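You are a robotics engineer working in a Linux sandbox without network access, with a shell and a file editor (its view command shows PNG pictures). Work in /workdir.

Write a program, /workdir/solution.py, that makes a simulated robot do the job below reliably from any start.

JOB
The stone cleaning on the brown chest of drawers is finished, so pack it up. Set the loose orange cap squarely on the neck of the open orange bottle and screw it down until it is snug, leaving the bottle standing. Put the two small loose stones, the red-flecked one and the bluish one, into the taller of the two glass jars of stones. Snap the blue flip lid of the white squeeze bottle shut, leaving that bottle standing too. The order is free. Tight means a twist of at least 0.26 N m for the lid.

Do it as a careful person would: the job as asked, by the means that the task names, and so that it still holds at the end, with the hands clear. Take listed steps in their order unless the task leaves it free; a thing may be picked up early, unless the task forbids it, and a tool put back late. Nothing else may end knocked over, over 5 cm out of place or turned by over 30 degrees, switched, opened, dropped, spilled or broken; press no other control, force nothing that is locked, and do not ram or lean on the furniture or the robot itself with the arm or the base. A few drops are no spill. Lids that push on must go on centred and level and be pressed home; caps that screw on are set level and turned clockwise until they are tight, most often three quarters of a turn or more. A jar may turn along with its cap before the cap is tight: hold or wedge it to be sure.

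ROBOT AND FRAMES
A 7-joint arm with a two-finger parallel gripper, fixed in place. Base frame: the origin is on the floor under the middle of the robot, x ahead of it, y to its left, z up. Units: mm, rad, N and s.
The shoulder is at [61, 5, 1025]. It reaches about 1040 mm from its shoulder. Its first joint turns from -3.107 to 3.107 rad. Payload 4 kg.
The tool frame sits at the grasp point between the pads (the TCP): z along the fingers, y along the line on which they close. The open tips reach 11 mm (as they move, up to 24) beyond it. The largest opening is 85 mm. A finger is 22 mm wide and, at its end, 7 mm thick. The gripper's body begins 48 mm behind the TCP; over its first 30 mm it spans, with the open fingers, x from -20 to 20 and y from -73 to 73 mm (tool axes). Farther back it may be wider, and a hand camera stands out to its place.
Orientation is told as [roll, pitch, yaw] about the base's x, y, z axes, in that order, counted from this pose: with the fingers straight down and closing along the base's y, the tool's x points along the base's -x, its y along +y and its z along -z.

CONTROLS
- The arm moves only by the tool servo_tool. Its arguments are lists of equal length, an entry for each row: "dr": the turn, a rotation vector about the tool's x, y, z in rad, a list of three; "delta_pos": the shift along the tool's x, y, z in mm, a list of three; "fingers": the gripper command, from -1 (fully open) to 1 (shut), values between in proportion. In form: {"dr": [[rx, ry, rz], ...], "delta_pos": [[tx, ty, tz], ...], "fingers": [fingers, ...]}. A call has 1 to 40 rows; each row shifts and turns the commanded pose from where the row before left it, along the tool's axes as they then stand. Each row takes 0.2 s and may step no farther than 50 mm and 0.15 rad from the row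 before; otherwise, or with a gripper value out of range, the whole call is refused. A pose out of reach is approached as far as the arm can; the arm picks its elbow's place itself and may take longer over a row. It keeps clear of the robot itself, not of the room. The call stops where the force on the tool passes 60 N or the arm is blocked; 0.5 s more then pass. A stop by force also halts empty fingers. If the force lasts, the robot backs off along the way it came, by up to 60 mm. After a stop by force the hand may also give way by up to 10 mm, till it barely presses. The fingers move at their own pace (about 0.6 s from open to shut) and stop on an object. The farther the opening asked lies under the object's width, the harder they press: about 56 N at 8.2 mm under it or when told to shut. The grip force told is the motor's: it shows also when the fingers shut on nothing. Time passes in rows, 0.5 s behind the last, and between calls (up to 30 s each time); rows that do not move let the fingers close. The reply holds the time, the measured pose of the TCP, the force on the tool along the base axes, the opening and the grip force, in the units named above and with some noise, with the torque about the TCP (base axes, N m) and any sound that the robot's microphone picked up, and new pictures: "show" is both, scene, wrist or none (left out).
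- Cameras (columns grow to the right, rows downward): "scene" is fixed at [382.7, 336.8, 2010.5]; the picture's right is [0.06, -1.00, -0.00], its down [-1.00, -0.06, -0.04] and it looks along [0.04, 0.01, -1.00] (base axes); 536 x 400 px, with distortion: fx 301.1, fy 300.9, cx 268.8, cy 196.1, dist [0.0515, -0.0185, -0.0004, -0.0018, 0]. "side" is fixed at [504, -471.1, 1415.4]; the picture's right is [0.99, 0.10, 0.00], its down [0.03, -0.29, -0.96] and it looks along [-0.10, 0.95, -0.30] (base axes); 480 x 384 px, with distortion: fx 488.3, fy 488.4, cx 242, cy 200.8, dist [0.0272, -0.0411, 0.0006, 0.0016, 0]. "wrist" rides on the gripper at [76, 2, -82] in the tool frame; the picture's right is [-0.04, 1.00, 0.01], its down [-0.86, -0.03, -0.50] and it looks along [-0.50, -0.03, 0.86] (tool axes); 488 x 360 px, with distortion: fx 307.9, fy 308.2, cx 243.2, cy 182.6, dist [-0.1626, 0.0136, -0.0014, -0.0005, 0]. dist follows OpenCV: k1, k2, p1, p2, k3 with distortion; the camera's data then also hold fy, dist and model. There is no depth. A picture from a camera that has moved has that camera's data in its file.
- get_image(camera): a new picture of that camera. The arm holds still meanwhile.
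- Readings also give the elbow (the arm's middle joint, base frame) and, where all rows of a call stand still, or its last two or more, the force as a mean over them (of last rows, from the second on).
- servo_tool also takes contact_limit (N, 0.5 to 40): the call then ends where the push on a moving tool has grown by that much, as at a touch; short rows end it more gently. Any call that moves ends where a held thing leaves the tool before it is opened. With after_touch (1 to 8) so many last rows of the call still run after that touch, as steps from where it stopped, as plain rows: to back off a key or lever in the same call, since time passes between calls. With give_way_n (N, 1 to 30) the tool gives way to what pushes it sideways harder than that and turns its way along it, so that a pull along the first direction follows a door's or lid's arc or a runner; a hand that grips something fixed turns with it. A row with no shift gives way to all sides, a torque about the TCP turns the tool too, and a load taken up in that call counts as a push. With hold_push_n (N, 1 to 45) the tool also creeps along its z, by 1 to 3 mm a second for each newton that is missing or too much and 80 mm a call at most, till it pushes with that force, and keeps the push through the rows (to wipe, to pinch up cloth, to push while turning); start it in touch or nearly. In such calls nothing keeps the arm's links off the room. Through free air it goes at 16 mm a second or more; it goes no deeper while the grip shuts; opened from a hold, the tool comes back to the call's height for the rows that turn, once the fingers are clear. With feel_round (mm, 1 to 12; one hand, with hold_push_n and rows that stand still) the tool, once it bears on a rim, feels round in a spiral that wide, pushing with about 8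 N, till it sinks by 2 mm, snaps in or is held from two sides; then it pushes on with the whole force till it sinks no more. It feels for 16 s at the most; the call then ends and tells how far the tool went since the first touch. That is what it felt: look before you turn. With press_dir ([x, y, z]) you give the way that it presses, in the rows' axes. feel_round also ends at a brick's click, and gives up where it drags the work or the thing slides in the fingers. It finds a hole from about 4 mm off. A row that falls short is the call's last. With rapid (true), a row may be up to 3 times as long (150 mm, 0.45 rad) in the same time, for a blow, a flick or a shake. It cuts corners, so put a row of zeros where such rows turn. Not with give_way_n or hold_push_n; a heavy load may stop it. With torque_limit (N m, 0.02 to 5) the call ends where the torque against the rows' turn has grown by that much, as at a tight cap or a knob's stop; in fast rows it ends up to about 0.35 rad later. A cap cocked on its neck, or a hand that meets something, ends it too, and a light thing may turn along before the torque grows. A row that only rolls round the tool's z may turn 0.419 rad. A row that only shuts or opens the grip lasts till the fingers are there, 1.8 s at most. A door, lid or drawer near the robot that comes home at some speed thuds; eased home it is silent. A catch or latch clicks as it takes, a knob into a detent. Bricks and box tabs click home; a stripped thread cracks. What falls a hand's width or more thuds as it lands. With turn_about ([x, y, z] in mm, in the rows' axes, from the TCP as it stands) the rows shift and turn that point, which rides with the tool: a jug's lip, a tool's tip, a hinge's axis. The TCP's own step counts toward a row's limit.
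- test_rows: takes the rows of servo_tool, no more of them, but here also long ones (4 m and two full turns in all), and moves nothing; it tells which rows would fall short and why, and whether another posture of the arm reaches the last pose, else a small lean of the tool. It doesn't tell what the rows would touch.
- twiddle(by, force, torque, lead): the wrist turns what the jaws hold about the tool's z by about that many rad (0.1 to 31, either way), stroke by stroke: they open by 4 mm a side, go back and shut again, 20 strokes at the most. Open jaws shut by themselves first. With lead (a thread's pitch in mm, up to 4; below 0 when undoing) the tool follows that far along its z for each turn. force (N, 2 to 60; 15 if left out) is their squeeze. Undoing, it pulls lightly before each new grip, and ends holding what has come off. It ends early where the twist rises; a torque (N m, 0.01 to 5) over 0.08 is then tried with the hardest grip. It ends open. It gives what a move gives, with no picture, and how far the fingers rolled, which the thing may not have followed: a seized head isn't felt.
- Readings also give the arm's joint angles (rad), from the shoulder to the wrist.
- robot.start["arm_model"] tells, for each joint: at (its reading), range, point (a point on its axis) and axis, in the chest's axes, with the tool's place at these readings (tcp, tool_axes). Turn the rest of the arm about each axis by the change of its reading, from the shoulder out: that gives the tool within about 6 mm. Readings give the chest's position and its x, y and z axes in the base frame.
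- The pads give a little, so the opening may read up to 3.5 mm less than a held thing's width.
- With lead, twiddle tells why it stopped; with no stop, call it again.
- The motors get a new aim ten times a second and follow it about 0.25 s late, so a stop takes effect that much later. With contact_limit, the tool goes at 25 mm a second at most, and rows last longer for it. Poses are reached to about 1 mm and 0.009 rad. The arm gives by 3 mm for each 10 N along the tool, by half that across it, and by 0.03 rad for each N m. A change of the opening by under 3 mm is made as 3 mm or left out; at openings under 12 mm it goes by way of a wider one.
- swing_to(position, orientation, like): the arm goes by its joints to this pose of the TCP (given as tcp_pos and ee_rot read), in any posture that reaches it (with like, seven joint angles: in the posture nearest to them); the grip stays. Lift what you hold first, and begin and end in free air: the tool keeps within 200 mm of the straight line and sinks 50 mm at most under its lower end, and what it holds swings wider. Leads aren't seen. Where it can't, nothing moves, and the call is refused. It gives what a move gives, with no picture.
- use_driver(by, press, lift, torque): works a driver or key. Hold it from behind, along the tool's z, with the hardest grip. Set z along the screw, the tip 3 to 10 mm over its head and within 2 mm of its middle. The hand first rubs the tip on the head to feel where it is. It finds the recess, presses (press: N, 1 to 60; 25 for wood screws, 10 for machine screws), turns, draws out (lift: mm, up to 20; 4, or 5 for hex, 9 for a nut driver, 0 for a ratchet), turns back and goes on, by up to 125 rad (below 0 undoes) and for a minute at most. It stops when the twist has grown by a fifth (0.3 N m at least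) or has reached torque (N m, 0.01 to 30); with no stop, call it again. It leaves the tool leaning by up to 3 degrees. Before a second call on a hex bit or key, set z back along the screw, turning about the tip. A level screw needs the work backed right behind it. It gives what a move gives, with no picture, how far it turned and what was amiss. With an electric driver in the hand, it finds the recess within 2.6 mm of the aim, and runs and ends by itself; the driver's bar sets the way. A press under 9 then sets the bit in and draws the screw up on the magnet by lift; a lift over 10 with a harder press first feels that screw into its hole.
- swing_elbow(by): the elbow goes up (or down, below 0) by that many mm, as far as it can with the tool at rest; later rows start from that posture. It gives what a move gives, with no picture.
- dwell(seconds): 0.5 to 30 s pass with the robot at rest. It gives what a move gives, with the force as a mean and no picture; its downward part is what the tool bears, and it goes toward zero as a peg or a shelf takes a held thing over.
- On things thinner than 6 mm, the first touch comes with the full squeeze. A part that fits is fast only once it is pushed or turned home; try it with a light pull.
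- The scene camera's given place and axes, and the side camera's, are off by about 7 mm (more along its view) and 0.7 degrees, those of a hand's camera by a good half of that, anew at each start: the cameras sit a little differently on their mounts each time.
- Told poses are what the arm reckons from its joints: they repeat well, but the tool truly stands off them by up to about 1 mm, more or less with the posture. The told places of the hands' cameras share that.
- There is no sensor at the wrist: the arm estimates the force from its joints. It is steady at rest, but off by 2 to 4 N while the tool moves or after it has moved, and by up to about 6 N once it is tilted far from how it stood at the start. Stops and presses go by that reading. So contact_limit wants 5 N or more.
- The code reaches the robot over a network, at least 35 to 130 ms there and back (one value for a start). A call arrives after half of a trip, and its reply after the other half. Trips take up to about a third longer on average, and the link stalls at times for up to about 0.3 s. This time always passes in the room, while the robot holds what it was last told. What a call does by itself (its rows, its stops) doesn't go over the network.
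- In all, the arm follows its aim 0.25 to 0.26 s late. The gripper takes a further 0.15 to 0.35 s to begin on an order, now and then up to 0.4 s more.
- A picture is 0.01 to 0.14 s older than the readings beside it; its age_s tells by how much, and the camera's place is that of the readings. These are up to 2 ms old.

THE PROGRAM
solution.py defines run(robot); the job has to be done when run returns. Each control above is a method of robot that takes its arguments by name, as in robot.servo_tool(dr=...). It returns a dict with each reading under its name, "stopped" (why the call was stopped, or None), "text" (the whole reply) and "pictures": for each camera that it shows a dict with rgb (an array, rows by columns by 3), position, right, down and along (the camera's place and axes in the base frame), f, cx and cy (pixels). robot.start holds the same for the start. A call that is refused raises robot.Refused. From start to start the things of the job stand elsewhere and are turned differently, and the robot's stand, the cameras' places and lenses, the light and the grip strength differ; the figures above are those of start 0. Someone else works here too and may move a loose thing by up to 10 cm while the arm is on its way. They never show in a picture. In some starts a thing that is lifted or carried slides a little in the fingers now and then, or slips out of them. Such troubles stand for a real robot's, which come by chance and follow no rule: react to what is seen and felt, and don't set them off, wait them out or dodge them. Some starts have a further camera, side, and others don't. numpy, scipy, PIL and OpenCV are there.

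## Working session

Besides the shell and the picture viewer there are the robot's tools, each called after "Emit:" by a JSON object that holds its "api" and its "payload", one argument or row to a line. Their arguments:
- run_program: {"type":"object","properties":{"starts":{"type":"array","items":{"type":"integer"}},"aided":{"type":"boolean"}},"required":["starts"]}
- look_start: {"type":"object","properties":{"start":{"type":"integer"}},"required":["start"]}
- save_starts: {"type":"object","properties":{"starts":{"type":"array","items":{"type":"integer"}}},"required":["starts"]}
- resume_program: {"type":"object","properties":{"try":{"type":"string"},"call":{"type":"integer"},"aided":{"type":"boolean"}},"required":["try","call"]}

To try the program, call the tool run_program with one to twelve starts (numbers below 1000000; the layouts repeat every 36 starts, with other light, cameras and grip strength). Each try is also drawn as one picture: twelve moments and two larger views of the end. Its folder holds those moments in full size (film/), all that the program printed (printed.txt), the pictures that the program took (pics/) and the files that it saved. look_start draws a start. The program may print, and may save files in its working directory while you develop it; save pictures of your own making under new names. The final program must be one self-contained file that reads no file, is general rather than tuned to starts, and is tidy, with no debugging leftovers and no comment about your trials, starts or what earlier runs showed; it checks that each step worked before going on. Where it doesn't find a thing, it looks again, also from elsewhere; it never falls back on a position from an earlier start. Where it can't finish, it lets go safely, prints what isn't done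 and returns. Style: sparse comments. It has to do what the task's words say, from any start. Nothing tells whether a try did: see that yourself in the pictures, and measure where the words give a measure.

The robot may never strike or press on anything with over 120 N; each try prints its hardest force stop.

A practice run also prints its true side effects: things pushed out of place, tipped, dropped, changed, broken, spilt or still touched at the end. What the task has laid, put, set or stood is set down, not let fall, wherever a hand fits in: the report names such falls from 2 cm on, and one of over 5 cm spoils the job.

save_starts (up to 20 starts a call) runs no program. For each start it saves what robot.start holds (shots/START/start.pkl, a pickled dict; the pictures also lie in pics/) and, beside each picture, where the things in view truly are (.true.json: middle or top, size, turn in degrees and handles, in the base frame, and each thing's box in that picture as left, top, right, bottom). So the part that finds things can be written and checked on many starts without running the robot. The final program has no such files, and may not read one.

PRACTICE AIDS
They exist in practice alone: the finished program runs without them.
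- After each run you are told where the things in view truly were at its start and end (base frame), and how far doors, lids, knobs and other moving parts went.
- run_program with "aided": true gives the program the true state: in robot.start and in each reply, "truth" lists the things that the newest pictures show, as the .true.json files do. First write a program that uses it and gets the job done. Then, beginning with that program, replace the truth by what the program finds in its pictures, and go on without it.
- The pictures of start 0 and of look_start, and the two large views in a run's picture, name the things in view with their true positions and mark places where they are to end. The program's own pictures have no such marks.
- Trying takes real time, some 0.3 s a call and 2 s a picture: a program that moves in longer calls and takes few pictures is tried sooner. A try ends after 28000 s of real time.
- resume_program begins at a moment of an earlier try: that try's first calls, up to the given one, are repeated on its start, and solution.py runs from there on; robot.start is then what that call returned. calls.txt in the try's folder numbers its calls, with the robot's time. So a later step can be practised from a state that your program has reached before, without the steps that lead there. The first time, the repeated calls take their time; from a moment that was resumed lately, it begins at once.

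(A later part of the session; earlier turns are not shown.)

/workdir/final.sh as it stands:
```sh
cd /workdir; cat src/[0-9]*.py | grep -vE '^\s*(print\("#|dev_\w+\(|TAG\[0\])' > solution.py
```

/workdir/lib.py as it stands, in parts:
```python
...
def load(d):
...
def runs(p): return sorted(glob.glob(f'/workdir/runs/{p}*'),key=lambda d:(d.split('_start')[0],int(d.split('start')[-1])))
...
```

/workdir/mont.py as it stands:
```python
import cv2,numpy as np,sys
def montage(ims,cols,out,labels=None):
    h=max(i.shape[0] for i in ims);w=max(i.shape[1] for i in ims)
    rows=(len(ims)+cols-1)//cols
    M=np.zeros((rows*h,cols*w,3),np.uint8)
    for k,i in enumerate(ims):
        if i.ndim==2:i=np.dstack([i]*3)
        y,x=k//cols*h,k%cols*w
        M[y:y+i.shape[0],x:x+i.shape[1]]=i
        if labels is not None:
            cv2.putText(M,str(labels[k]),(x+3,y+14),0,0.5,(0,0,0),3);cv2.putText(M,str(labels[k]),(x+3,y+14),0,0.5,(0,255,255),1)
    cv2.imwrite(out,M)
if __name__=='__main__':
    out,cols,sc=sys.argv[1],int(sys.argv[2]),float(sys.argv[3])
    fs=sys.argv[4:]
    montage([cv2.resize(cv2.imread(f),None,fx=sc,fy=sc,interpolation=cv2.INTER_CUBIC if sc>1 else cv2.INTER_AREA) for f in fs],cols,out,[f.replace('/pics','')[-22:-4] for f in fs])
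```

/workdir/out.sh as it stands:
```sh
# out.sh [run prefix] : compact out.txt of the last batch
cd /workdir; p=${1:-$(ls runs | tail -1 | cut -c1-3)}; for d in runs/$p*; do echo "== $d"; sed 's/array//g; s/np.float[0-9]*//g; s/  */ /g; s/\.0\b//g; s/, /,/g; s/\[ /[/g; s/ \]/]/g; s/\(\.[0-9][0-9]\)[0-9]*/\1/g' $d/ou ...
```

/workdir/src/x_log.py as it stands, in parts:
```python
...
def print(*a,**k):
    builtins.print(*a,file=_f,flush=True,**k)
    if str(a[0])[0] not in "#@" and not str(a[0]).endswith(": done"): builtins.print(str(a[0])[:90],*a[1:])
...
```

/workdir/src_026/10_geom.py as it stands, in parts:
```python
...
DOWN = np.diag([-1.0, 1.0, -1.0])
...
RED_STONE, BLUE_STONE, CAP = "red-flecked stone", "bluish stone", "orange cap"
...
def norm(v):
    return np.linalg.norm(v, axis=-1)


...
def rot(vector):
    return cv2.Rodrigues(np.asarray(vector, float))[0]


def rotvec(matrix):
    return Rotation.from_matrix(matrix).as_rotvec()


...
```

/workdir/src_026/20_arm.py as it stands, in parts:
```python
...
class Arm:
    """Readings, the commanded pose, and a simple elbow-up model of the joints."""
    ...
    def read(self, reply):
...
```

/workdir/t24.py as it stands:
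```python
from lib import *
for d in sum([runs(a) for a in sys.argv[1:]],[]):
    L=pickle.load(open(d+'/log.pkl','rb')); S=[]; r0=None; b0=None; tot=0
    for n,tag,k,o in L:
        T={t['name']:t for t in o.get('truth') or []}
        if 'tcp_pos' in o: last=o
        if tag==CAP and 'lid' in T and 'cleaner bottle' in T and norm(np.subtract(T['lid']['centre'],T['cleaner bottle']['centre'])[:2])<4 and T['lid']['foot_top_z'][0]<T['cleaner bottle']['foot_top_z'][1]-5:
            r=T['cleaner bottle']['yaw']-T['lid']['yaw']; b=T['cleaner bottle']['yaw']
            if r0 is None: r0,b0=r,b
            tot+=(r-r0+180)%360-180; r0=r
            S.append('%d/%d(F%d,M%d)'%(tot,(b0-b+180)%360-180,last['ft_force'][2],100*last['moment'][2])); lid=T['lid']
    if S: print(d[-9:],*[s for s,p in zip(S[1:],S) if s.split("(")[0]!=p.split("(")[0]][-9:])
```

Emit:
{"api": "run_program", "payload": {
  "starts": [40,41,46],
  "aided": true
}}

```text
start 40: the program ran to its end; ended at 1211 s after 572 calls; force stops 0; side effects: none; picture: runs/027_start40/film.png
truly, at the start (base frame, mm): cleaner bottle middle [387.0, 639.0, 995.0], turned 158.0 degrees; jasper stone middle [421.0, 458.0, 873.0], turned 108.0 degrees; tall jar middle [534.0, 467.0, 988.0], turned -167.0 degrees; sodalite stone middle [507.0, 573.0, 873.0], turned -5.0 degrees; cream cleanser flip lid middle [454.0, 56.0, 1096.0], turned to 145.3 degrees (shut 0.0, open 150.0); cream cleanser middle [457.0, 99.0, 974.0], turned 176.0 degrees; field stone middle [514.0, 287.0, 971.0], turned 82.0 degrees; baseball glove middle [505.0, -98.0, 947.0], turned 176.0 degrees; field stone middle [512.0, 287.0, 941.0], turned -145.0 degrees; short jar middle [511.0, 288.0, 953.0], turned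 -166.0 degrees; model car middle [628.0, 87.0, 874.0], turned 176.0 degrees; field stone middle [509.0, 289.0, 911.0], turned 34.0 degrees; field stone middle [511.0, 290.0, 881.0], turned -140.0 degrees; lid middle [397.0, 293.0, 875.0], turned 173.0 degrees; mounted sketch middle [703.0, 328.0, 1032.0], turned -93.0 degrees; field stone middle [535.0, 469.0, 1031.0], turned -45.0 degrees
truly, at the end (base frame, mm): cleaner bottle middle [381.0, 639.0, 995.0], turned 160.0 degrees; jasper stone middle [550.0, 426.0, 880.0], turned 26.0 degrees; tall jar middle [534.0, 467.0, 988.0], turned -167.0 degrees; sodalite stone middle [525.0, 513.0, 880.0], turned -5.0 degrees; cream cleanser flip lid middle [457.0, 99.0, 1091.0], turned to -0.0 degrees (shut 0.0, open 150.0); cream cleanser middle [457.0, 99.0, 974.0], turned 176.0 degrees; field stone middle [514.0, 287.0, 971.0], turned 82.0 degrees; field stone middle [512.0, 287.0, 941.0], turned -145.0 degrees; short jar middle [511.0, 288.0, 953.0], turned -166.0 degrees; baseball glove middle [505.0, -98.0, 947.0], turned 176.0 degrees; field stone middle [509.0, 289.0, 911.0], turned 34.0 degrees; field stone middle [511.0, 290.0, 881.0], turned -140.0 degrees; model car middle [628.0, 87.0, 874.0], turned 176.0 degrees; mounted sketch middle [703.0, 328.0, 1032.0], turned -93.0 degrees; field stone middle [535.0, 470.0, 1031.0], turned -47.0 degrees; field stone middle [532.0, 463.0, 1001.0], turned -9.0 degrees
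truly, parts that move: cream cleanser flip lid turns from 0 (shut) to 150 (open) degrees: 145.3 at the start, -0 to 145.3 on the way, -0 at the end; corner chest top drawer slides from 0 (shut) to 322 (open) mm: 0 at the start, 0 to 0 on the way, 0 at the end
orange cap: the orange bottle is no longer where it was seen
red-flecked stone: the tall jar is no longer where it was seen
flip lid: the blue lid is no longer where it was seen

start 41: the program ran to its end; ended at 959 s after 427 calls; force stops 0; side effects: none; picture: runs/027_start41/film.png
truly, at the start (base frame, mm): cleaner bottle middle [393.0, 326.0, 879.0], turned -41.0 degrees; jasper stone middle [361.0, 476.0, 771.0], turned -147.0 degrees; tall jar middle [524.0, 361.0, 873.0], turned 167.0 degrees; sodalite stone middle [516.0, 499.0, 770.0], turned 59.0 degrees; cream cleanser flip lid middle [436.0, -46.0, 953.0], turned to 141.0 degrees (shut 0.0, open 150.0); cream cleanser middle [440.0, -12.0, 852.0], turned 174.0 degrees; baseball glove middle [476.0, -189.0, 837.0], turned 174.0 degrees; field stone middle [478.0, 123.0, 858.0], turned 82.0 degrees; field stone middle [476.0, 124.0, 831.0], turned -145.0 degrees; short jar middle [476.0, 125.0, 842.0], turned -166.0 degrees; field stone middle [474.0, 125.0, 805.0], turned 34.0 degrees
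truly, at the end (base frame, mm): cleaner bottle middle [394.0, 327.0, 879.0], turned -39.0 degrees; jasper stone middle [547.0, 326.0, 780.0], turned 25.0 degrees; tall jar middle [524.0, 361.0, 873.0], turned 167.0 degrees; sodalite stone middle [537.0, 397.0, 776.0], turned 142.0 degrees; cream cleanser flip lid middle [440.0, -11.0, 948.0], turned to -0.0 degrees (shut 0.0, open 150.0); cream cleanser middle [440.0, -12.0, 852.0], turned 174.0 degrees; field stone middle [478.0, 123.0, 858.0], turned 82.0 degrees; field stone middle [476.0, 124.0, 831.0], turned -145.0 degrees; short jar middle [476.0, 125.0, 842.0], turned -166.0 degrees; field stone middle [474.0, 125.0, 805.0], turned 34.0 degrees; baseball glove middle [476.0, -189.0, 837.0], turned 174.0 degrees; field stone middle [476.0, 126.0, 778.0], turned -140.0 degrees; model car middle [592.0, -28.0, 772.0], turned 174.0 degrees; lid middle [394.0, 327.0, 990.0], turned -9.0 degrees; mounted sketch middle [649.0, 258.0, 899.0], turned -87.0 degrees; field stone middle [526.0, 361.0, 912.0], turned -72.0 degrees
truly, parts that move: cream cleanser flip lid turns from 0 (shut) to 150 (open) degrees: 141 at the start, -0 to 141.1 on the way, -0 at the end; window bolt slides from 0 (shut) to 34 (open) mm: 0 at the start, 0 to 0 on the way, 0 at the end; piano key c eight slides from 0 (shut) to 10 (open) mm: -0 at the start, -0 to -0 on the way, -0 at the end; corner chest top drawer slides from 0 (shut) to 287 (open) mm: 0 at the start, 0 to 0 on the way, 0 at the end; piano key b seven slides from 0 (shut) to 10 (open) mm: -0 at the start, -0 to -0 on the way, -0 at the end
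orange cap: the orange bottle is no longer where it was seen
red-flecked stone: the tall jar is no longer where it was seen
flip lid: the lid did not click

start 46: the program ran to its end; ended at 812 s after 379 calls; force stops 0; side effects: none; picture: runs/027_start46/film.png
truly, at the start (base frame, mm): cleaner bottle middle [538.0, 326.0, 866.0], turned -20.0 degrees; jasper stone middle [409.0, 260.0, 760.0], turned -60.0 degrees; tall jar middle [467.0, 433.0, 860.0], turned -103.0 degrees; sodalite stone middle [412.0, 311.0, 759.0], turned -153.0 degrees; cream cleanser flip lid middle [817.0, 364.0, 965.0], turned to 110.0 degrees (shut 0.0, open 150.0); wooden urn middle [207.0, 339.0, 840.0], turned -53.0 degrees; field stone middle [466.0, 434.0, 898.0], turned 19.0 degrees; sock rabbit middle [323.0, 501.0, 872.0], turned -24.0 degrees; field stone middle [469.0, 430.0, 872.0], turned 55.0 degrees; field stone middle [467.0, 435.0, 845.0], turned -32.0 degrees; field stone middle [466.0, 428.0, 819.0], turned -94.0 degrees
truly, at the end (base frame, mm): cleaner bottle middle [539.0, 327.0, 866.0], turned -25.0 degrees; jasper stone middle [504.0, 431.0, 761.0], turned 103.0 degrees; tall jar middle [467.0, 433.0, 860.0], turned -103.0 degrees; sodalite stone middle [454.0, 437.0, 921.0], turned -24.0 degrees; cream cleanser flip lid middle [788.0, 366.0, 951.0], turned to -0.0 degrees (shut 0.0, open 150.0); cream cleanser middle [788.0, 366.0, 848.0], turned -93.0 degrees; field stone middle [698.0, 402.0, 846.0], turned 174.0 degrees; lid middle [539.0, 327.0, 975.0], turned -84.0 degrees; field stone middle [698.0, 400.0, 819.0], turned -53.0 degrees; short jar middle [697.0, 400.0, 830.0], turned -75.0 degrees; field stone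 middle [697.0, 398.0, 793.0], turned 125.0 degrees; field stone middle [696.0, 400.0, 766.0], turned -48.0 degrees; baseball glove middle [961.0, 410.0, 826.0], turned -93.0 degrees; field stone middle [466.0, 434.0, 898.0], turned 19.0 degrees; model car middle [799.0, 516.0, 763.0], turned -93.0 degrees; field stone middle [469.0, 430.0, 872.0], turned 55.0 degrees
truly, parts that move: cream cleanser flip lid turns from 0 (shut) to 150 (open) degrees: 110 at the start, -0 to 110 on the way, -0 at the end; piano key c eight slides from 0 (shut) to 9 (open) mm: -0 at the start, -0 to -0 on the way, -0 at the end; piano key a sharp seven slides from 0 (shut) to 9 (open) mm: -0 at the start, -0 to -0 on the way, -0 at the end; piano key b seven slides from 0 (shut) to 9 (open) mm: -0 at the start, -0 to -0 on the way, -0 at the end; piano key g sharp seven slides from 0 (shut) to 9 (open) mm: -0 at the start, -0 to -0 on the way, -0 at the end; corner chest top drawer slides from 0 (shut) to 283 (open) mm: 0 at the start, 0 to 0 on the way, 0 at the end
orange cap: the orange bottle is no longer where it was seen
red-flecked stone: the tall jar is no longer where it was seen
```

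```bash
cd /workdir; sh final.sh; python3 t24.py 027; sh out.sh 027 | grep -E "==|lags|tw |seat|press|thrust|lid|flap|@ z|plan" | tr '\n' ' ' | sed 's/==/\n==/g'
```

```text
7_start40 252/31(F-2,M22) 252/-23(F-12,M18) 252/-22(F-2,M21) 253/-23(F22,M22) 261/-15(F29,M52) 261/-9(F0,M28) 261/-4(F0,M35) 261/-3(F-1,M41) 260/-2(F-1,M18)
7_start41 222/0(F8,M0) 239/0(F9,M-3) 254/2(F9,M10) 258/15(F8,M15) 266/24(F8,M9) 266/-22(F-7,M8) 269/-9(F47,M28) 270/-3(F0,M-5) 269/-2(F0,M-1)
7_start46 258/15(F10,M12) 258/-24(F-6,M20) 259/-24(F3,M10) 258/-24(F21,M-2) 264/-17(F40,M31) 265/-12(F1,M6) 269/-1(F34,M15) 269/5(F2,M2) 270/5(F0,M-3)

== runs/027_start40 @ z 0.25 [570. 220.] {red: 2,blu: 3,ora: 0,fli: 39,tal: 0} # plan 60.10 0.55 23.16 # slid 2.75 @ z 0.25 [570. 220.] {red: 3,ora: 1,fli: 33,tal: 1} @ z 0.25 [570. 220.] {red: 0,blu: 3,ora: 0,fli: 39,tal: 1} # plan 60.15 0.55 21.86 # slid -1 # seat [0. 0.] 18.31 15 # lags 0 0 0 -7 1 1 2 6 6 6 7 7 7 8 8 14 -23 -13 -8 5.09 # tw 30:35 29:53 0:28 0:21 sunk 2.2 G 47.5 # plan 52 -0.4 17.59 @ z 0.25 [570. 220.] {blu: 3,ora: 0,fli: 40,tal: 1} @ z 0.25 [570. 220.] {red: 1,blu: 3,ora: 1,fli: 33,tal: 0} # plan 52 -0.16 20.67 # plan 52 0.08 3.98 # plan 43 0.08 4.29 # lid [459.02 98.26 1070.74 22.9 -1.63 2.32] 0.66 # flap -1 14 # lid close [-6.23 4.43] 0.59 flip lid: the blue lid is no longer where it was seen @ z 0.25 [570. 220.] {ora: 0,fli: 39,tal: 2} # lid [457.44 98.45 1087.06 20.91 -1.64 2.52] 0.76 # flap -1 14 # lid close [0.14 0.03] 0.62 # press [-0.2 0.8 -3.1] [0.13 -0.66 -16.] [-3. 2.4 22.9] click @ lid -0 [457,99,974] 176 0 flip lid: done 
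== runs/027_start41 @ z -1.75 [486. 196.] {red: 2,blu: 4,ora: 2,fli: 23,tal: 3} # plan 55.57 0 32.87 # slid 2 @ z -1.75 [486. 196.] {blu: 4,ora: 252,fli: 29,tal: 4} @ z -1.75 [486. 196.] {red: 2,blu: 4,ora: 2,fli: 29,tal: 3} # plan 55.54 0 32.84 # slid 2.75 # seat [-0.95 -0.55] 16.80 16.10 # lags 0 -2 -2 0 0 0 0 -1 -1 0 1 2 1 -3 0 0 13 -23 -11 -3 5.39 # tw 51:5 47:27 1:-8 sunk 4.8 G 39.4 # plan 48 0 29.23 @ z -1.75 [486. 196.] {blu: 4,ora: 1,fli: 23,tal: 4} @ z -1.75 [486. 196.] {red: 3,blu: 4,ora: 1,fli: 29,tal: 3} # plan 48 0 25.11 # plan 48 0 10.83 # lid [441.05 -12.25 943.76 16.87 -1.69 -3.83] 0.62 # flap -1 14 # lid close [-0.28 0.39] 0.64 # press [0.3 0. -0.1] [-1.87 -0.33 -25.3] [-7.4 -0.8 51.2]  @ lid 141.1 [440,-12,852] 174 0 flip lid: the lid did not click @ z -1.75 [486. 196.] {ora: 1,fli: 29,tal: 3} # lid [441.36 -12.16 943.28 16.99 -1.68 2.42] 0.64 # flap -1 14 # lid close [-0.49 -0.24] 0.63 # press [-0.3 0.2 -2.5] [-0.07 -0.09 -8.] [-1.5 -0.9 14.3] click @ lid -0 [440,-12,852] 174 0 flip lid: done 
== runs/027_start46 @ z 0.25 [476. 193.] {red: 2,blu: 1,ora: 0,fli: 29,tal: 1} # plan 55.00 -0.35 20.59 # slid 4 @ z 0.25 [476. 193.] {red: 1,blu: 1,ora: 1,fli: 23,tal: 1} @ z 0.25 [476. 193.] {red: 1,blu: 1,ora: 0,fli: 23,tal: 0} # plan 54.99 -0.15 18.38 # slid 2 # seat [0. 0.] 18.56 15 # lags 0 -1 2 2 3 2 -1 1 6 0 1 -1 1 3 2 7 -23 -10 0 2 5.39 # tw 47:6 40:30 37:-22 34:14 2:2 sunk 2 G 49.3 # plan 47 0 24.21 @ z 0.25 [476. 193.] {blu: 2,ora: 2,fli: 29,tal: 0} @ z 0.25 [476. 193.] {red: 1,blu: 1,ora: 0,fli: 29,tal: 1} # plan 47 0 22.72 # plan 47 0 22.77 # lid [788.24 365.07 947.75 18.27 -0.06 1.92] 0.96 # flap -0.82 14 # lid close [0.51 0.13] 0.96 # press [-0.2 -0.2 -2.2] [-2.87 -1.35 -32.9] [-3.1 0.2 27.7]  # thrust [1.3 0.4 -3.7] [-2.1 1.6 3.6] click stopped in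 row 1: the arm was blocked hand on something outside; the commanded pose is now the measured one @ lid -0 [788,366,848] -93 0 flip lid: done 
```

```bash
cd /workdir; cat t24.py; for r in 020 021 022 023 025; do python3 t24.py $r; done
```

```text
from lib import *
for d in sum([runs(a) for a in sys.argv[1:]],[]):
    L=pickle.load(open(d+'/log.pkl','rb')); S=[]; r0=None; b0=None; tot=0
    for n,tag,k,o in L:
        T={t['name']:t for t in o.get('truth') or []}
        if 'tcp_pos' in o: last=o
        if tag==CAP and 'lid' in T and 'cleaner bottle' in T and norm(np.subtract(T['lid']['centre'],T['cleaner bottle']['centre'])[:2])<4 and T['lid']['foot_top_z'][0]<T['cleaner bottle']['foot_top_z'][1]-5:
            r=T['cleaner bottle']['yaw']-T['lid']['yaw']; b=T['cleaner bottle']['yaw']
            if r0 is None: r0,b0=r,b
            tot+=(r-r0+180)%360-180; r0=r
            S.append('%d/%d(F%d,M%d)'%(tot,(b0-b+180)%360-180,last['ft_force'][2],100*last['moment'][2])); lid=T['lid']
    if S: print(d[-9:],*[s for s,p in zip(S[1:],S) if s.split("(")[0]!=p.split("(")[0]][-9:])
20_start1 241/0(F9,M-1) 251/7(F10,M1) 254/21(F9,M10) 255/-23(F-8,M-19) 254/-22(F3,M-13) 255/-23(F21,M-12) 254/-22(F31,M-1) 257/-9(F28,M1) 258/-4(F3,M-10)
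0_start11 270/31(F9,M9) 271/31(F3,M0) 270/31(F0,M-14) 271/4(F-8,M28) 270/-22(F-8,M-9) 271/-22(F37,M20) 270/-4(F32,M15) 270/2(F0,M21) 270/3(F-1,M8)
start3600 259/0(F9,M-9) 271/5(F9,M15) 270/23(F12,M-7) 271/23(F-8,M-25) 270/-24(F-8,M-6) 271/-24(F33,M-5) 270/-7(F48,M28) 271/-1(F2,M-15) 271/0(F1,M-5)
start3614 255/2(F8,M-2) 269/5(F8,M0) 269/22(F9,M12) 270/-30(F-9,M-20) 269/-29(F-5,M-9) 268/-29(F43,M-20) 270/-14(F40,M22) 269/-7(F-3,M-12) 270/-7(F1,M-21)
start3619 225/0(F11,M-15) 242/0(F10,M-16) 260/0(F10,M-5) 270/6(F10,M-9) 270/23(F11,M-5) 270/-25(F-9,M-14) 270/-8(F49,M19) 270/-2(F0,M-3) 270/-1(F0,M-12)
21_start1 256/2(F11,M8) 255/3(F11,M7) 264/11(F12,M6) 270/22(F11,M-4) 270/-23(F-8,M-12) 270/-24(F27,M-8) 270/-19(F1,M7) 270/-3(F32,M12) 270/4(F1,M-13)
21_start3 223/0(F10,M6) 240/0(F10,M-4) 257/0(F10,M-1) 270/4(F11,M-7) 271/21(F13,M5) 270/-22(F-8,M-2) 270/-6(F47,M25) 270/0(F2,M-3) 270/1(F0,M-1)
21_start4 118/2(F0,M-3) 117/2(F6,M-13) 118/2(F5,M23) 117/19(F7,M5) 117/20(F-1,M-3) 117/-30(F-9,M6) 117/-29(F-7,M5) 117/-12(F26,M22) 117/-6(F-5,M6)
21_start6 267/0(F9,M-6) 284/0(F8,M-9) 296/6(F8,M12) 297/22(F12,M7) 297/-22(F-6,M-11) 296/-21(F36,M-14) 297/-4(F52,M9) 297/2(F2,M-19) 297/3(F0,M5)
21_start9 206/0(F9,M3) 224/0(F9,M-8) 241/0(F10,M-6) 258/0(F8,M8) 270/5(F9,M16) 270/22(F9,M25) 270/-25(F-8,M-1) 270/-8(F49,M22) 270/-2(F2,M5)
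1_start13 258/0(F10,M25) 270/5(F12,M35) 270/22(F8,M17) 271/22(F-9,M1) 270/-25(F-8,M9) 271/-25(F-3,M28) 270/-9(F48,M27) 271/-3(F-1,M8) 270/-2(F0,M6)
1_start15 240/0(F12,M-5) 257/0(F10,M-3) 258/0(F10,M-7) 271/3(F10,M0) 272/3(F9,M1) 271/21(F13,M4) 271/-18(F-10,M7) 271/-2(F54,M33) 271/4(F2,M-1)
22_start4 242/4(F11,M11) 255/8(F10,M8) 266/14(F10,M28) 266/-26(F-9,M6) 269/-13(F26,M6) 269/-7(F0,M-10) 269/-1(F-3,M-9) 270/-2(F-5,M-5) 269/-1(F0,M6)
22_start6 239/0(F9,M-3) 257/0(F10,M7) 270/4(F12,M19) 271/20(F12,M22) 271/-22(F-7,M-18) 270/-22(F49,M-12) 271/-6(F48,M8) 271/0(F-3,M-11) 271/1(F2,M-14)
22_start9 101/-38(F1,M11) 102/-39(F6,M10) 119/-39(F52,M14) 125/-39(F0,M3) 124/-39(F13,M4) 125/-39(F36,M13) 148/-39(F0,M-3) 173/-41(F6,M-11) 230/-6(F0,M0)
2_start13 223/1(F10,M9) 240/1(F11,M3) 257/1(F11,M17) 270/5(F11,M13) 271/22(F9,M24) 270/23(F-9,M10) 270/-22(F-9,M-1) 270/-9(F45,M25) 270/-3(F-5,M14)
23_start2 206/0(F10,M4) 223/0(F10,M14) 240/0(F10,M6) 251/6(F9,M12) 253/21(F11,M12) 253/-21(F-7,M2) 256/-7(F51,M36) 256/-1(F0,M26) 256/1(F1,M19)
23_start5 240/0(F12,M1) 257/0(F11,M10) 270/4(F12,M11) 271/4(F12,M3) 270/21(F9,M5) 271/21(F-10,M-4) 270/-22(F-9,M9) 270/-7(F45,M49) 270/0(F1,M10)
23_start9 240/0(F9,M-12) 258/0(F9,M-3) 270/5(F9,M8) 270/22(F11,M17) 270/-23(F-8,M-3) 271/-23(F-3,M-4) 270/-22(F44,M1) 270/-6(F50,M21) 270/1(F-3,M-7)
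3_start12 238/0(F10,M-8) 255/0(F11,M1) 269/3(F10,M8) 270/20(F11,M15) 270/-24(F-10,M2) 269/-24(F25,M1) 269/-8(F44,M16) 270/-2(F1,M-18) 269/-1(F0,M-11)
3_start18 256/1(F8,M8) 270/4(F9,M18) 270/21(F10,M17) 269/-23(F-9,M5) 270/-23(F-3,M28) 269/-23(F4,M28) 270/-7(F32,M19) 270/-1(F-3,M18) 270/5(F-7,M23)
3_start40 227/-29(F-2,M21) 228/-29(F-2,M8) 227/-29(F13,M55) 236/-21(F26,M42) 237/-16(F-1,M17) 244/5(F0,M13) 245/11(F-1,M22) 244/11(F-1,M32) 248/37(F-1,M64)
5_start37 245/0(F10,M-3) 262/0(F10,M3) 270/9(F10,M5) 269/27(F9,M10) 269/-22(F-9,M0) 270/-23(F50,M-2) 269/-6(F49,M24) 270/0(F0,M-3) 269/1(F-1,M4)
5_start39 223/0(F11,M3) 240/0(F11,M-4) 257/0(F10,M9) 270/4(F12,M22) 270/21(F10,M1) 269/22(F-8,M-4) 270/-23(F-8,M-15) 270/-7(F47,M36) 270/0(F-2,M2)
5_start42 255/-22(F2,M-8) 256/-23(F30,M-30) 255/-23(F37,M-27) 264/-15(F52,M28) 263/-8(F4,M-2) 263/-21(F-8,M-1) 271/-13(F47,M69) 270/-5(F2,M12) 271/-5(F0,M-7)
5_start45 223/0(F12,M8) 240/0(F11,M12) 257/0(F11,M5) 270/5(F12,M12) 270/22(F9,M7) 269/-22(F-10,M-3) 269/-6(F51,M47) 270/0(F-6,M15) 269/1(F0,M10)
5_start51 206/0(F10,M-1) 223/0(F9,M2) 241/0(F9,M-6) 258/0(F10,M6) 270/5(F11,M14) 270/22(F10,M10) 270/-23(F-8,M4) 270/-9(F48,M38) 270/-3(F5,M-9)
art900017 240/0(F11,M0) 258/0(F11,M-26) 271/4(F11,M20) 271/21(F10,M-15) 270/22(F-11,M-33) 271/-20(F-9,M-20) 271/-5(F42,M51) 270/3(F-6,M-18) 271/3(F0,M-10)
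```

```bash
cd /workdir; cat t21.py; python3 - <<'E'
from lib import *
for d in ('027_start40','027_start46'):
    L=pickle.load(open('runs/'+d+'/log.pkl','rb')); print(d); o0=None
    for i,(n,tag,k,o) in enumerate(L):
        T={t['name']:t for t in o.get('truth') or []}
        if tag==CAP and 'lid' in T and 'cleaner bottle' in T:
            c,b=T['lid'],T['cleaner bottle']
            if norm(np.subtract(c['centre'],b['centre'])[:2])<3 and c['foot_top_z'][0]<b['foot_top_z'][1]:
                rel=b['yaw']-c['yaw']; o0=rel if o0 is None else o0
                print(i,int((rel-o0)%360),int(b['yaw']),c['tilt'],b['tilt'],c['foot_top_z'][1]-b['foot_top_z'][1],end=' | ')
    print()
E
```

```text
from lib import *
import re
np.set_printoptions(precision=2)
def show(d,tag,a=0,b=None):
    L=pickle.load(open('runs/'+d+'/log.pkl','rb'))
    R=[(i,)+l for i,l in enumerate(L) if l[1].startswith(tag) and 'tcp_pos' in l[3]]
    for i,n,t,k,o in R[a:b]:
        txt=[l for l in o['text'].split('\n') if not re.match(r'(time|tcp_pos|ee_rot|ft_force|moment|grip_width|gripper_force|joint angles|elbow|chest|mean force)',l) and l.strip()]
        print(i,n[:5],len(k.get('dr',[])),{a:b for a,b in k.items() if a in('contact_limit','show')},np.array(o['tcp_pos']),np.array(o['ft_force']).round(),np.array(o['joint angles']),o['grip_width'],' '.join(txt)[:260])
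if __name__=='__main__':
    show(sys.argv[1],sys.argv[2],int(sys.argv[3]),int(sys.argv[4]) if len(sys.argv)>4 else None)
027_start40
160 0 158 0 0 7.0 | 161 0 158 0 0 7.0 | 162 0 158 0 0 7.0 | 163 0 158 0 0 7.0 | 164 0 158 0 0 7.0 | 165 0 158 0 0 7.0 | 166 0 158 0 0 7.0 | 167 0 158 0 0 7.0 | 168 17 158 0 0 7.0 | 169 18 158 0 0 7.0 | 170 17 157 0 0 7.0 | 171 17 157 0 0 7.0 | 172 17 157 0 0 7.0 | 173 17 157 0 0 7.0 | 174 17 157 0 0 7.0 | 175 17 157 0 0 7.0 | 176 17 157 0 0 7.0 | 177 17 157 0 0 7.0 | 178 17 157 0 0 7.0 | 179 17 157 0 0 7.0 | 180 35 157 0 0 7.0 | 181 35 157 0 0 7.0 | 182 35 156 0 0 6.0 | 183 35 156 0 0 6.0 | 184 35 156 0 0 6.0 | 185 35 156 0 0 6.0 | 186 35 156 0 0 7.0 | 187 35 156 0 0 7.0 | 188 35 156 0 0 7.0 | 189 52 156 0 0 7.0 | 190 52 156 0 0 6.0 | 191 52 156 0 0 6.0 | 192 52 156 0 0 6.0 | 193 52 156 0 0 6.0 | 194 52 156 0 0 6.0 | 195 52 156 0 0 6.0 | 196 52 156 0 0 6.0 | 197 52 156 0 0 6.0 | 198 52 156 0 0 6.0 | 199 52 156 0 0 6.0 | 200 52 156 0 0 6.0 | 201 52 156 0 0 6.0 | 202 52 156 0 0 6.0 | 203 69 156 0 0 6.0 | 204 69 156 0 0 6.0 | 205 69 156 0 0 6.0 | 206 69 156 0 0 6.0 | 207 69 156 0 0 6.0 | 208 69 156 0 0 6.0 | 209 69 156 0 0 6.0 | 210 69 156 0 0 6.0 | 211 69 156 0 0 6.0 | 212 69 156 0 0 6.0 | 213 86 156 0 0 6.0 | 214 86 156 0 0 6.0 | 215 86 155 0 0 6.0 | 216 86 155 0 0 6.0 | 217 86 155 0 0 6.0 | 218 86 155 0 0 6.0 | 219 86 155 0 0 6.0 | 220 86 155 0 0 6.0 | 221 86 155 0 0 6.0 | 222 86 155 0 0 6.0 | 223 86 155 0 0 6.0 | 224 103 155 0 0 6.0 | 225 103 155 1 0 5.0 | 226 103 154 0 0 6.0 | 227 103 154 0 0 6.0 | 228 103 154 0 0 6.0 | 229 103 154 0 0 6.0 | 230 103 154 0 0 5.0 | 231 103 154 0 0 5.0 | 232 103 154 0 0 6.0 | 233 103 154 0 0 6.0 | 234 103 154 0 0 6.0 | 235 103 154 0 0 6.0 | 236 103 154 0 0 6.0 | 237 103 154 0 0 6.0 | 238 103 154 0 0 6.0 | 239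 103 154 0 0 6.0 | 240 117 151 0 0 6.0 | 241 117 151 0 0 6.0 | 242 118 151 0 0 5.0 | 243 118 151 0 0 5.0 | 244 118 151 0 0 5.0 | 245 118 151 0 0 5.0 | 246 118 151 0 0 5.0 | 247 118 151 0 0 6.0 | 248 118 151 0 0 6.0 | 249 118 151 0 0 6.0 | 250 134 151 0 0 5.0 | 251 134 151 0 0 5.0 | 252 134 150 0 0 5.0 | 253 134 150 0 0 5.0 | 254 134 150 0 0 5.0 | 255 134 150 0 0 5.0 | 256 134 150 0 0 5.0 | 257 134 150 0 0 5.0 | 258 134 150 0 0 5.0 | 259 134 150 0 0 5.0 | 260 134 150 0 0 5.0 | 261 151 150 0 0 5.0 | 262 151 150 0 0 5.0 | 263 151 150 0 0 5.0 | 264 151 150 0 0 5.0 | 265 151 150 0 0 5.0 | 266 151 150 0 0 5.0 | 267 151 150 0 0 5.0 | 268 151 150 0 0 5.0 | 269 151 150 0 0 5.0 | 270 151 150 0 0 5.0 | 271 151 150 0 0 5.0 | 272 151 150 0 0 5.0 | 273 151 150 0 0 5.0 | 274 151 150 0 0 5.0 | 275 151 150 0 0 5.0 | 276 168 150 0 0 5.0 | 277 168 150 0 0 5.0 | 278 169 150 0 0 5.0 | 279 169 150 0 0 5.0 | 280 169 150 0 0 5.0 | 281 169 150 0 0 5.0 | 282 169 150 0 0 5.0 | 283 169 150 0 0 5.0 | 284 169 150 0 0 5.0 | 285 169 150 0 0 5.0 | 286 185 150 0 0 5.0 | 287 186 150 0 0 5.0 | 288 186 150 0 0 5.0 | 289 186 150 0 0 5.0 | 290 186 150 0 0 5.0 | 291 186 150 0 0 5.0 | 292 186 150 0 0 5.0 | 293 186 150 0 0 5.0 | 294 186 150 0 0 5.0 | 295 186 150 0 0 5.0 | 296 186 150 0 0 5.0 | 297 203 150 0 0 4.0 | 298 203 150 0 0 5.0 | 299 203 149 0 0 4.0 | 300 203 149 0 0 4.0 | 301 203 149 0 0 4.0 | 302 203 149 0 0 4.0 | 303 203 149 0 0 4.0 | 304 203 149 0 0 4.0 | 305 203 149 0 0 4.0 | 306 203 149 0 0 4.0 | 307 203 149 0 0 4.0 | 308 203 149 0 0 4.0 | 309 203 149 0 0 5.0 | 310 203 149 0 0 5.0 | 311 203 149 0 0 4.0 | 312 220 149 0 0 4.0 | 313 220 149 0 0 4.0 | 314 223 149 0 0 4.0 | 315 223 149 0 0 4.0 | 316 223 149 0 0 4.0 | 317 223 149 0 0 4.0 | 318 223 149 0 0 4.0 | 319 223 149 0 0 4.0 | 320 223 149 0 0 4.0 |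 321 222 149 0 0 4.0 | 322 222 149 0 0 4.0 | 323 239 149 0 0 4.0 | 324 239 149 0 0 4.0 | 325 240 149 0 0 4.0 | 326 240 149 0 0 4.0 | 327 240 149 0 0 4.0 | 328 240 149 0 0 4.0 | 329 240 149 0 0 4.0 | 330 240 149 0 0 4.0 | 331 240 149 0 0 4.0 | 332 240 149 0 0 4.0 | 333 240 149 0 0 4.0 | 334 251 143 0 0 4.0 | 335 251 143 0 0 4.0 | 336 251 143 0 0 4.0 | 337 251 143 0 0 4.0 | 338 251 143 0 0 4.0 | 339 251 143 0 0 4.0 | 340 251 143 0 0 4.0 | 341 251 143 0 0 4.0 | 342 251 143 0 0 4.0 | 343 251 143 0 0 4.0 | 344 251 143 0 0 4.0 | 345 251 143 0 0 4.0 | 346 251 143 0 0 4.0 | 347 251 143 1 0 4.0 | 348 251 143 0 0 4.0 | 349 252 128 1 1 4.0 | 350 252 128 1 1 4.0 | 351 252 127 0 0 4.0 | 352 252 127 0 0 4.0 | 353 252 127 0 0 4.0 | 354 252 127 0 0 4.0 | 355 252 127 1 1 3.0 | 356 252 127 1 1 3.0 | 357 252 127 0 0 4.0 | 358 252 127 0 0 4.0 | 359 252 127 0 0 4.0 | 360 252 127 0 0 4.0 | 361 252 127 0 0 3.0 | 362 252 -179 0 0 4.0 | 363 252 -179 1 1 4.0 | 364 252 -179 1 1 4.0 | 365 252 -180 0 0 4.0 | 366 252 -180 0 0 4.0 | 367 252 -180 0 0 4.0 | 368 252 -180 0 0 4.0 | 369 252 -180 0 0 4.0 | 370 252 -180 0 0 4.0 | 371 252 -180 0 0 4.0 | 372 252 -180 0 0 4.0 | 373 252 -180 0 0 4.0 | 374 252 -180 0 0 4.0 | 375 253 -179 0 0 4.0 | 376 253 -179 0 0 4.0 | 377 253 -179 0 0 4.0 | 378 253 -179 0 0 4.0 | 379 261 173 0 0 4.0 | 380 261 167 1 1 3.0 | 383 261 161 0 0 4.0 | 384 261 161 0 0 4.0 | 385 261 161 0 0 4.0 | 386 261 161 0 0 4.0 | 387 261 161 1 1 3.0 | 388 260 160 0 0 4.0 | 389 260 160 0 0 4.0 | 390 260 160 0 0 4.0 | 391 260 160 0 0 4.0 | 
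027_start46
155 0 -20 0 0 6.0 | 156 0 -20 0 0 6.0 | 157 0 -20 0 0 6.0 | 158 0 -20 0 0 6.0 | 159 0 -20 0 0 6.0 | 160 0 -20 0 0 6.0 | 161 0 -20 0 0 6.0 | 162 359 -20 0 0 6.0 | 163 15 -21 0 0 6.0 | 164 15 -21 0 0 6.0 | 165 31 -22 1 0 5.0 | 166 31 -22 0 0 6.0 | 167 48 -22 1 0 5.0 | 168 48 -22 1 0 6.0 | 169 65 -22 0 0 6.0 | 170 66 -22 0 0 6.0 | 171 83 -22 0 0 6.0 | 172 83 -22 0 0 6.0 | 173 100 -22 0 0 6.0 | 174 100 -22 0 0 6.0 | 175 117 -22 0 0 5.0 | 176 117 -22 0 0 5.0 | 177 117 -22 0 0 5.0 | 178 133 -22 0 0 5.0 | 179 133 -22 0 0 5.0 | 180 151 -22 0 0 5.0 | 181 151 -22 0 0 5.0 | 182 168 -22 0 0 4.0 | 183 168 -22 0 0 4.0 | 184 185 -22 0 0 4.0 | 185 185 -22 0 0 4.0 | 186 202 -22 0 0 4.0 | 187 202 -22 0 0 4.0 | 188 220 -22 0 0 4.0 | 189 220 -22 0 0 4.0 | 190 237 -22 0 0 4.0 | 191 237 -22 0 0 4.0 | 192 251 -25 0 0 4.0 | 193 251 -25 0 0 4.0 | 194 258 -35 0 0 4.0 | 195 258 -35 0 0 4.0 | 196 258 -35 1 1 3.0 | 197 258 4 0 0 3.0 | 198 259 4 0 0 4.0 | 199 259 4 0 0 4.0 | 200 259 4 0 0 4.0 | 201 259 4 0 0 4.0 | 202 258 4 0 0 4.0 | 203 258 4 0 0 3.0 | 204 258 4 0 0 4.0 | 205 258 4 0 0 4.0 | 206 258 4 0 0 3.0 | 207 258 4 0 0 3.0 | 208 264 -3 0 0 4.0 | 209 265 -8 0 0 4.0 | 210 265 -8 0 0 4.0 | 211 265 -8 0 0 4.0 | 212 265 -8 0 0 3.0 | 213 265 -8 0 0 3.0 | 214 265 -8 0 0 3.0 | 215 265 -8 0 0 3.0 | 216 265 -8 0 0 3.0 | 217 265 -8 0 0 3.0 | 218 265 -8 0 0 3.0 | 219 265 -8 0 0 3.0 | 220 265 -8 0 0 4.0 | 221 265 -8 0 0 3.0 | 222 265 -8 0 0 3.0 | 223 269 -19 0 0 3.0 | 224 269 -25 0 0 3.0 | 225 269 -25 0 0 3.0 | 226 270 -25 0 0 3.0 | 227 270 -25 0 0 3.0 | 228 270 -25 0 0 3.0 | 229 270 -25 0 0 3.0 | 
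```

```bash
cd /workdir; cat > t66.py <<'E'
from lib import *
# yaw lag (aim - measured) after each turning call in the cap step
for d in sum([runs(a) for a in sys.argv[1:]],[]):
    L=pickle.load(open(d+'/log.pkl','rb'))
    class R: start=L[0][3]
    arm=Arm(R); aim=arm.axes; out=[]
    for n,tag,k,o in L[1:]:
        if 'tcp_pos' not in o: continue
        arm.read(o); a0=aim
        if n=='servo_tool':
            for r in k['dr']: aim=aim@rot(r)
        elif n=='swing_to': aim=Rotation.from_euler('xyz',k['orientation']).as_matrix()@DOWN
        else: continue
        if arm.stopped: aim=arm.axes; out.append('S') if tag==CAP else 0; continue
        t=rotvec(aim@a0.T)
        if tag==CAP and arm.holding and arm.force[2]>5 and (abs(t[2]+.3)<.02): out.append('%d:%d%s'%(rotvec(arm.axes@aim.T)[2]*1000,arm.moment[2]*100,'(F%d)'%arm.force[2] if arm.force[2]>18 else ''))
    print(d[-9:],*out[-13:])
E
python3 t66.py 025 026 027
```

```text
5_start37 -3:4 0:-3 -5:3 1:-5 -3:0 -4:7 -5:10 -2:4 -5:-3 -2:3 0:5 -2:10 7:24(F49)
5_start39 10:-10 6:-4 10:8 8:-9 7:-16 7:-10 8:-30 4:3 6:-4 13:9 16:22 13:1 26:36(F47)
5_start42 2:-3 4:-2 2:5 1:18 5:1 -2:4 1:2 0:5 4:-2 1:9 4:17 11:28(F52) 23:69(F47)
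5_start45 5:8 5:11 4:23 1:14 1:6 1:19 1:4 4:8 1:12 5:5 1:12 4:7 14:47(F51)
5_start51 2:1 1:11 0:-2 0:4 0:-6 -1:-5 3:-1 5:2 1:-6 6:6 9:14 7:10 13:38(F48)
art900017 -4:-3 -5:-8 -2:-1 -2:0 -2:-10 -1:-21 2:-2 -6:-18 0:0 0:-26 1:20 1:-15 17:51(F42)
6_start44 6:-7 8:-28 5:-10 6:5 4:1 7:-1 4:8 0:7 5:-14 5:-3 7:8 3:-10 10:12(F45)
6_start49 0:-7 -2:-14 -3:6 0:-20 -2:-9 0:-18 -5:-19 -3:-20 -2:-28 1:-19 2:-33 5:-19 13:19(F50)
6_start50 -3:-15 -4:-19 -2:-8 -2:-15 -3:-18 -6:-13 -7:-12 -4:-14 -8:-22 -6:-13 -7:9 -10:0 -3:8(F41)
6_start51 -1:-1 0:5 -2:0 -3:1 -7:0 -3:-15 -7:1 -1:0 0:-4 3:-9 0:5 0:16 4:33(F52)
6_start55 -1:-16 3:-12 -3:-3 -3:-14 1:2 1:-17 0:-1 -2:-2 0:-8 2:-3 4:-4 2:-5 7:33(F33)
6_start78 3:-4 3:5 2:-5 6:10 4:-2 9:-1 5:7 4:12 7:20 7:0 12:24 10:25 22:70(F51)
7_start40 1:28 6:28 3:15 6:20 4:-12 10:35 6:32 8:39 11:22 10:24 22:49 19:52(F29) S
7_start41 0:-5 -1:9 5:21 6:-1 4:1 -1:9 3:0 2:0 0:-3 -2:10 1:15 6:9 9:28(F47)
7_start46 5:1 1:8 7:18 3:23 3:19 2:21 2:10 2:22 2:13 2:12 2:12 11:31(F40) 4:15(F34)
```

```bash
cd /workdir; sed 's/\[-9:\]) *$/[-14:])/' t24.py > t24b.py; python3 t24b.py 019; python3 t66.py 019 | cut -c1-200; grep -n "" runs/026_start78/calls.txt | sed -n '100,135p' | cut -c1-150
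```

```text
19_start1 189/0(F11,M-3) 206/0(F11,M-1) 223/0(F11,M-12) 241/0(F11,M-18) 254/4(F7,M-1) 257/18(F10,M1) 256/19(F4,M-3) 257/-5(F3,M-11) 267/1(F21,M17) 269/16(F20,M16) 269/-3(F1,M-16) 270/-3(F30,M-10) 270/8(F26,M18) 269/9(F4,M-10)
start3600 253/14(F0,M3) 235/14(F1,M-22) 215/14(F1,M-24) 232/14(F49,M-14) 249/14(F49,M-24) 266/14(F50,M-14) 270/26(F51,M46) 269/27(F51,M44) 270/27(F35,M11) 269/28(F18,M-13) 237/28(F0,M-2) 202/28(F-1,M-12) 203/28(F-2,M-12) 171/28(F3,M-13)
start3610 238/1(F9,M22) 254/2(F9,M3) 255/2(F10,M4) 266/8(F10,M35) 266/-7(F2,M-3) 268/7(F19,M19) 270/23(F24,M22) 270/22(F4,M7) 270/-6(F0,M17) 270/-5(F0,M16) 270/-14(F0,M6) 270/-13(F11,M4) 270/3(F49,M46) 270/2(F1,M23)
start3614 196/18(F0,M3) 213/18(F49,M-15) 230/18(F49,M-12) 247/18(F48,M-17) 248/17(F49,M-15) 265/17(F47,M-12) 270/28(F47,M33) 270/29(F35,M35) 239/25(F5,M1) 205/25(F0,M-12) 204/25(F-1,M-7) 203/25(F4,M12) 181/25(F1,M9) 179/25(F1,M8)
start3619 201/40(F0,M-15) 166/41(F0,M-18) 167/41(F20,M-17) 184/41(F49,M-11) 201/41(F50,M-17) 218/41(F51,M-13) 236/41(F53,M-18) 253/41(F47,M-5) 270/41(F51,M-5) 270/57(F51,M19) 270/58(F19,M4) 238/55(F1,M-8) 202/56(F2,M-16) 168/56(F1,M-9)
19_start1 1:-10 4:-4 -3:-16 2:-6 2:-3 2:-1 3:-12 4:-18 4:-1 4:1 13:17(F21) 11:16(F20) 14:18(F26)
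9_start11 S S S
start3600 1:-12 0:-6 0:-9 -1:-23 0:-6 3:-4 3:-12 1:-10(F19) 9:14(F22) -6:-14(F49) -1:-24(F49) 1:-14(F50) 13:46(F51)
start3610 3:20 4:13 6:14 5:9 4:19 3:8 8:21 7:22 11:3 10:35 15:19(F19) 9:22(F24) 15:46(F49)
start3614 1:5 2:14 6:-12 7:0 14:10 8:-13(F19) 3:-5(F21) 9:-18(F22) 6:-15(F49) 7:-12(F49) 7:-17(F48) 5:-12(F47) 26:33(F47)
start3619 3:-16(F22) 1:-8(F22) 3:-12(F21) 1:1(F22) 8:13(F23) 16:13(F24) -4:-11(F49) 0:-17(F50) -3:-13(F51) 0:-18(F53) -3:-5(F47) 6:-5(F51) 16:19(F51)
100:100 204.4 s servo_tool
101:101 205.7 s servo_tool
102:102 206.5 s servo_tool
103:103 207.4 s servo_tool
104:104 208.6 s servo_tool
105:105 209.4 s servo_tool
106:106 210.7 s servo_tool
107:107 211.6 s servo_tool
108:108 212.4 s servo_tool
109:109 213.7 s servo_tool
110:110 214.5 s servo_tool
111:111 215.8 s servo_tool
112:112 216.6 s servo_tool
113:113 217.8 s servo_tool
114:114 218.7 s servo_tool
115:115 219.7 s servo_tool
116:116 222.8 s servo_tool
117:117 224.4 s servo_tool
118:118 225.2 s servo_tool
119:119 226.3 s servo_tool
120:120 227.3 s servo_tool
121:121 228.3 s servo_tool
122:122 229.3 s servo_tool
123:123 230.4 s servo_tool
124:124 231.4 s servo_tool
125:125 232.4 s servo_tool
126:126 233.3 s servo_tool
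127:127 234.5 s servo_tool
128:128 235.9 s servo_tool
129:129 236.7 s servo_tool
130:130 238.8 s servo_tool
131:131 240.0 s servo_tool
132:132 241.7 s servo_tool
133:133 241.8 s get_image
134:134 243.0 s servo_tool
135:135 247.7 s servo_tool
```

```bash
cd /workdir; cat src/e8.py; python3 - <<'E'
from lib import *
L=pickle.load(open('runs/026_start78/log.pkl','rb'))
o=[l for l in L if l[1]==CAP][-8][3]
print(o['text'][:900]); print([t for t in o['truth'] if t['name'] in('lid','cleaner bottle')])
E
```

```text
def run(robot):
    j=Job(robot); j.get_ready(); arm=j.arm; top=j.top; z=TRUTH['tall jar']['foot_top_z'][0]
    def see(n):
        robot.get_image(camera='wrist'); t=TRUTH[TN[n]]; return np.array(t['centre']),t['yaw'],t['tilt']
    def pose(p,yaw,gap): return at_height(p,z+gap+tip_reach(28)),tool_axes(yaw)
    n=RED_STONE if TRUTH['tall jar']['size'][2]>220 else BLUE_STONE
    home=_c(n); base=bearing(home-arm.shoulder)
    arm.grip(48); j.travel(pose(home,base,330)); arm.move([pose(home,base,50)],step=20); p2,y2,t2=see(n)
    for fall,gentle in ((0,1),(0,0),(3,1),(3,0),(6,1),(6,0),(10,1),(15,1)):
        s='%s fall %d gentle %d:'%(n[0],fall,gentle)
        for rel in ((0,20,90,165) if n==RED_STONE else (0,30,90,135)):
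            p,y,t=p2,y2,t2; yaw=base+wrap(2*(np.radians(y+rel)-base))/2; gap=4
            arm.move([pose(arm.aim[0],yaw,30),pose(p,yaw,30),pose(p,yaw,gap)],step=15); arm.grip(36); arm.grip(0,rest=2); w=arm.width
            arm.move([pose(p,yaw,gap+10),pose(home,yaw,gap+10),pose(home,yaw,gap+fall)],step=10); p1,y1,t1=see(n); w=arm.width
            if gentle:
                arm.grip(w-4); arm.grip(w-.9); a=arm.reply['gripper_force']; arm.grip(w+2.2); b=arm.reply['gripper_force']
            else: a=b=0
            arm.grip(w+5.5,rest=2); p2,y2,t2=see(n)
            s+=' w%d f%d/%d t%d,%d,%d d%d,%d,%d |'%(w,a,b,t,t1,t2,*((p2-p1)@arm.axes).round())
            arm.grip(48); arm.shift(UP*28)
        print(s)
    arm.shift(UP*200)
time: 233.3
tcp_pos: [498.1, 279.1, 1008.9]
ee_rot: [-0.014, 0.007, 2.353]
ft_force: [2.8, -0.6, 51.2]
moment: [-0.39, 0.94, 0.2]
grip_width: 37.1
gripper_force: 85.0
joint angles: [1.103, 0.66, 1.012, 1.304, -0.552, 1.452, -0.925]
elbow: [186.0, 230.0, 1354.0]
joints allow a turn about the tool's z of: [2.443, -5.236]
chest position: [-0.6, -0.5, 1024.5]
chest axes: [[1.0, 0.0, 0.0008], [0.0, 1.0, 0.0005], [-0.0008, -0.0005, 1.0]]
[{'name': 'cleaner bottle', 'centre': [499.0, 279.0, 881.0], 'size': [95.0, 59.0, 237.0], 'yaw': -102.0, 'tilt': 0, 'foot_top_z': [763.0, 1000.0]}, {'name': 'lid', 'centre': [499.0, 279.0, 991.0], 'size': [38.0, 38.0, 23.0], 'yaw': -96.0, 'tilt': 1, 'foot_top_z': [980.0, 1003.0]}]
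```

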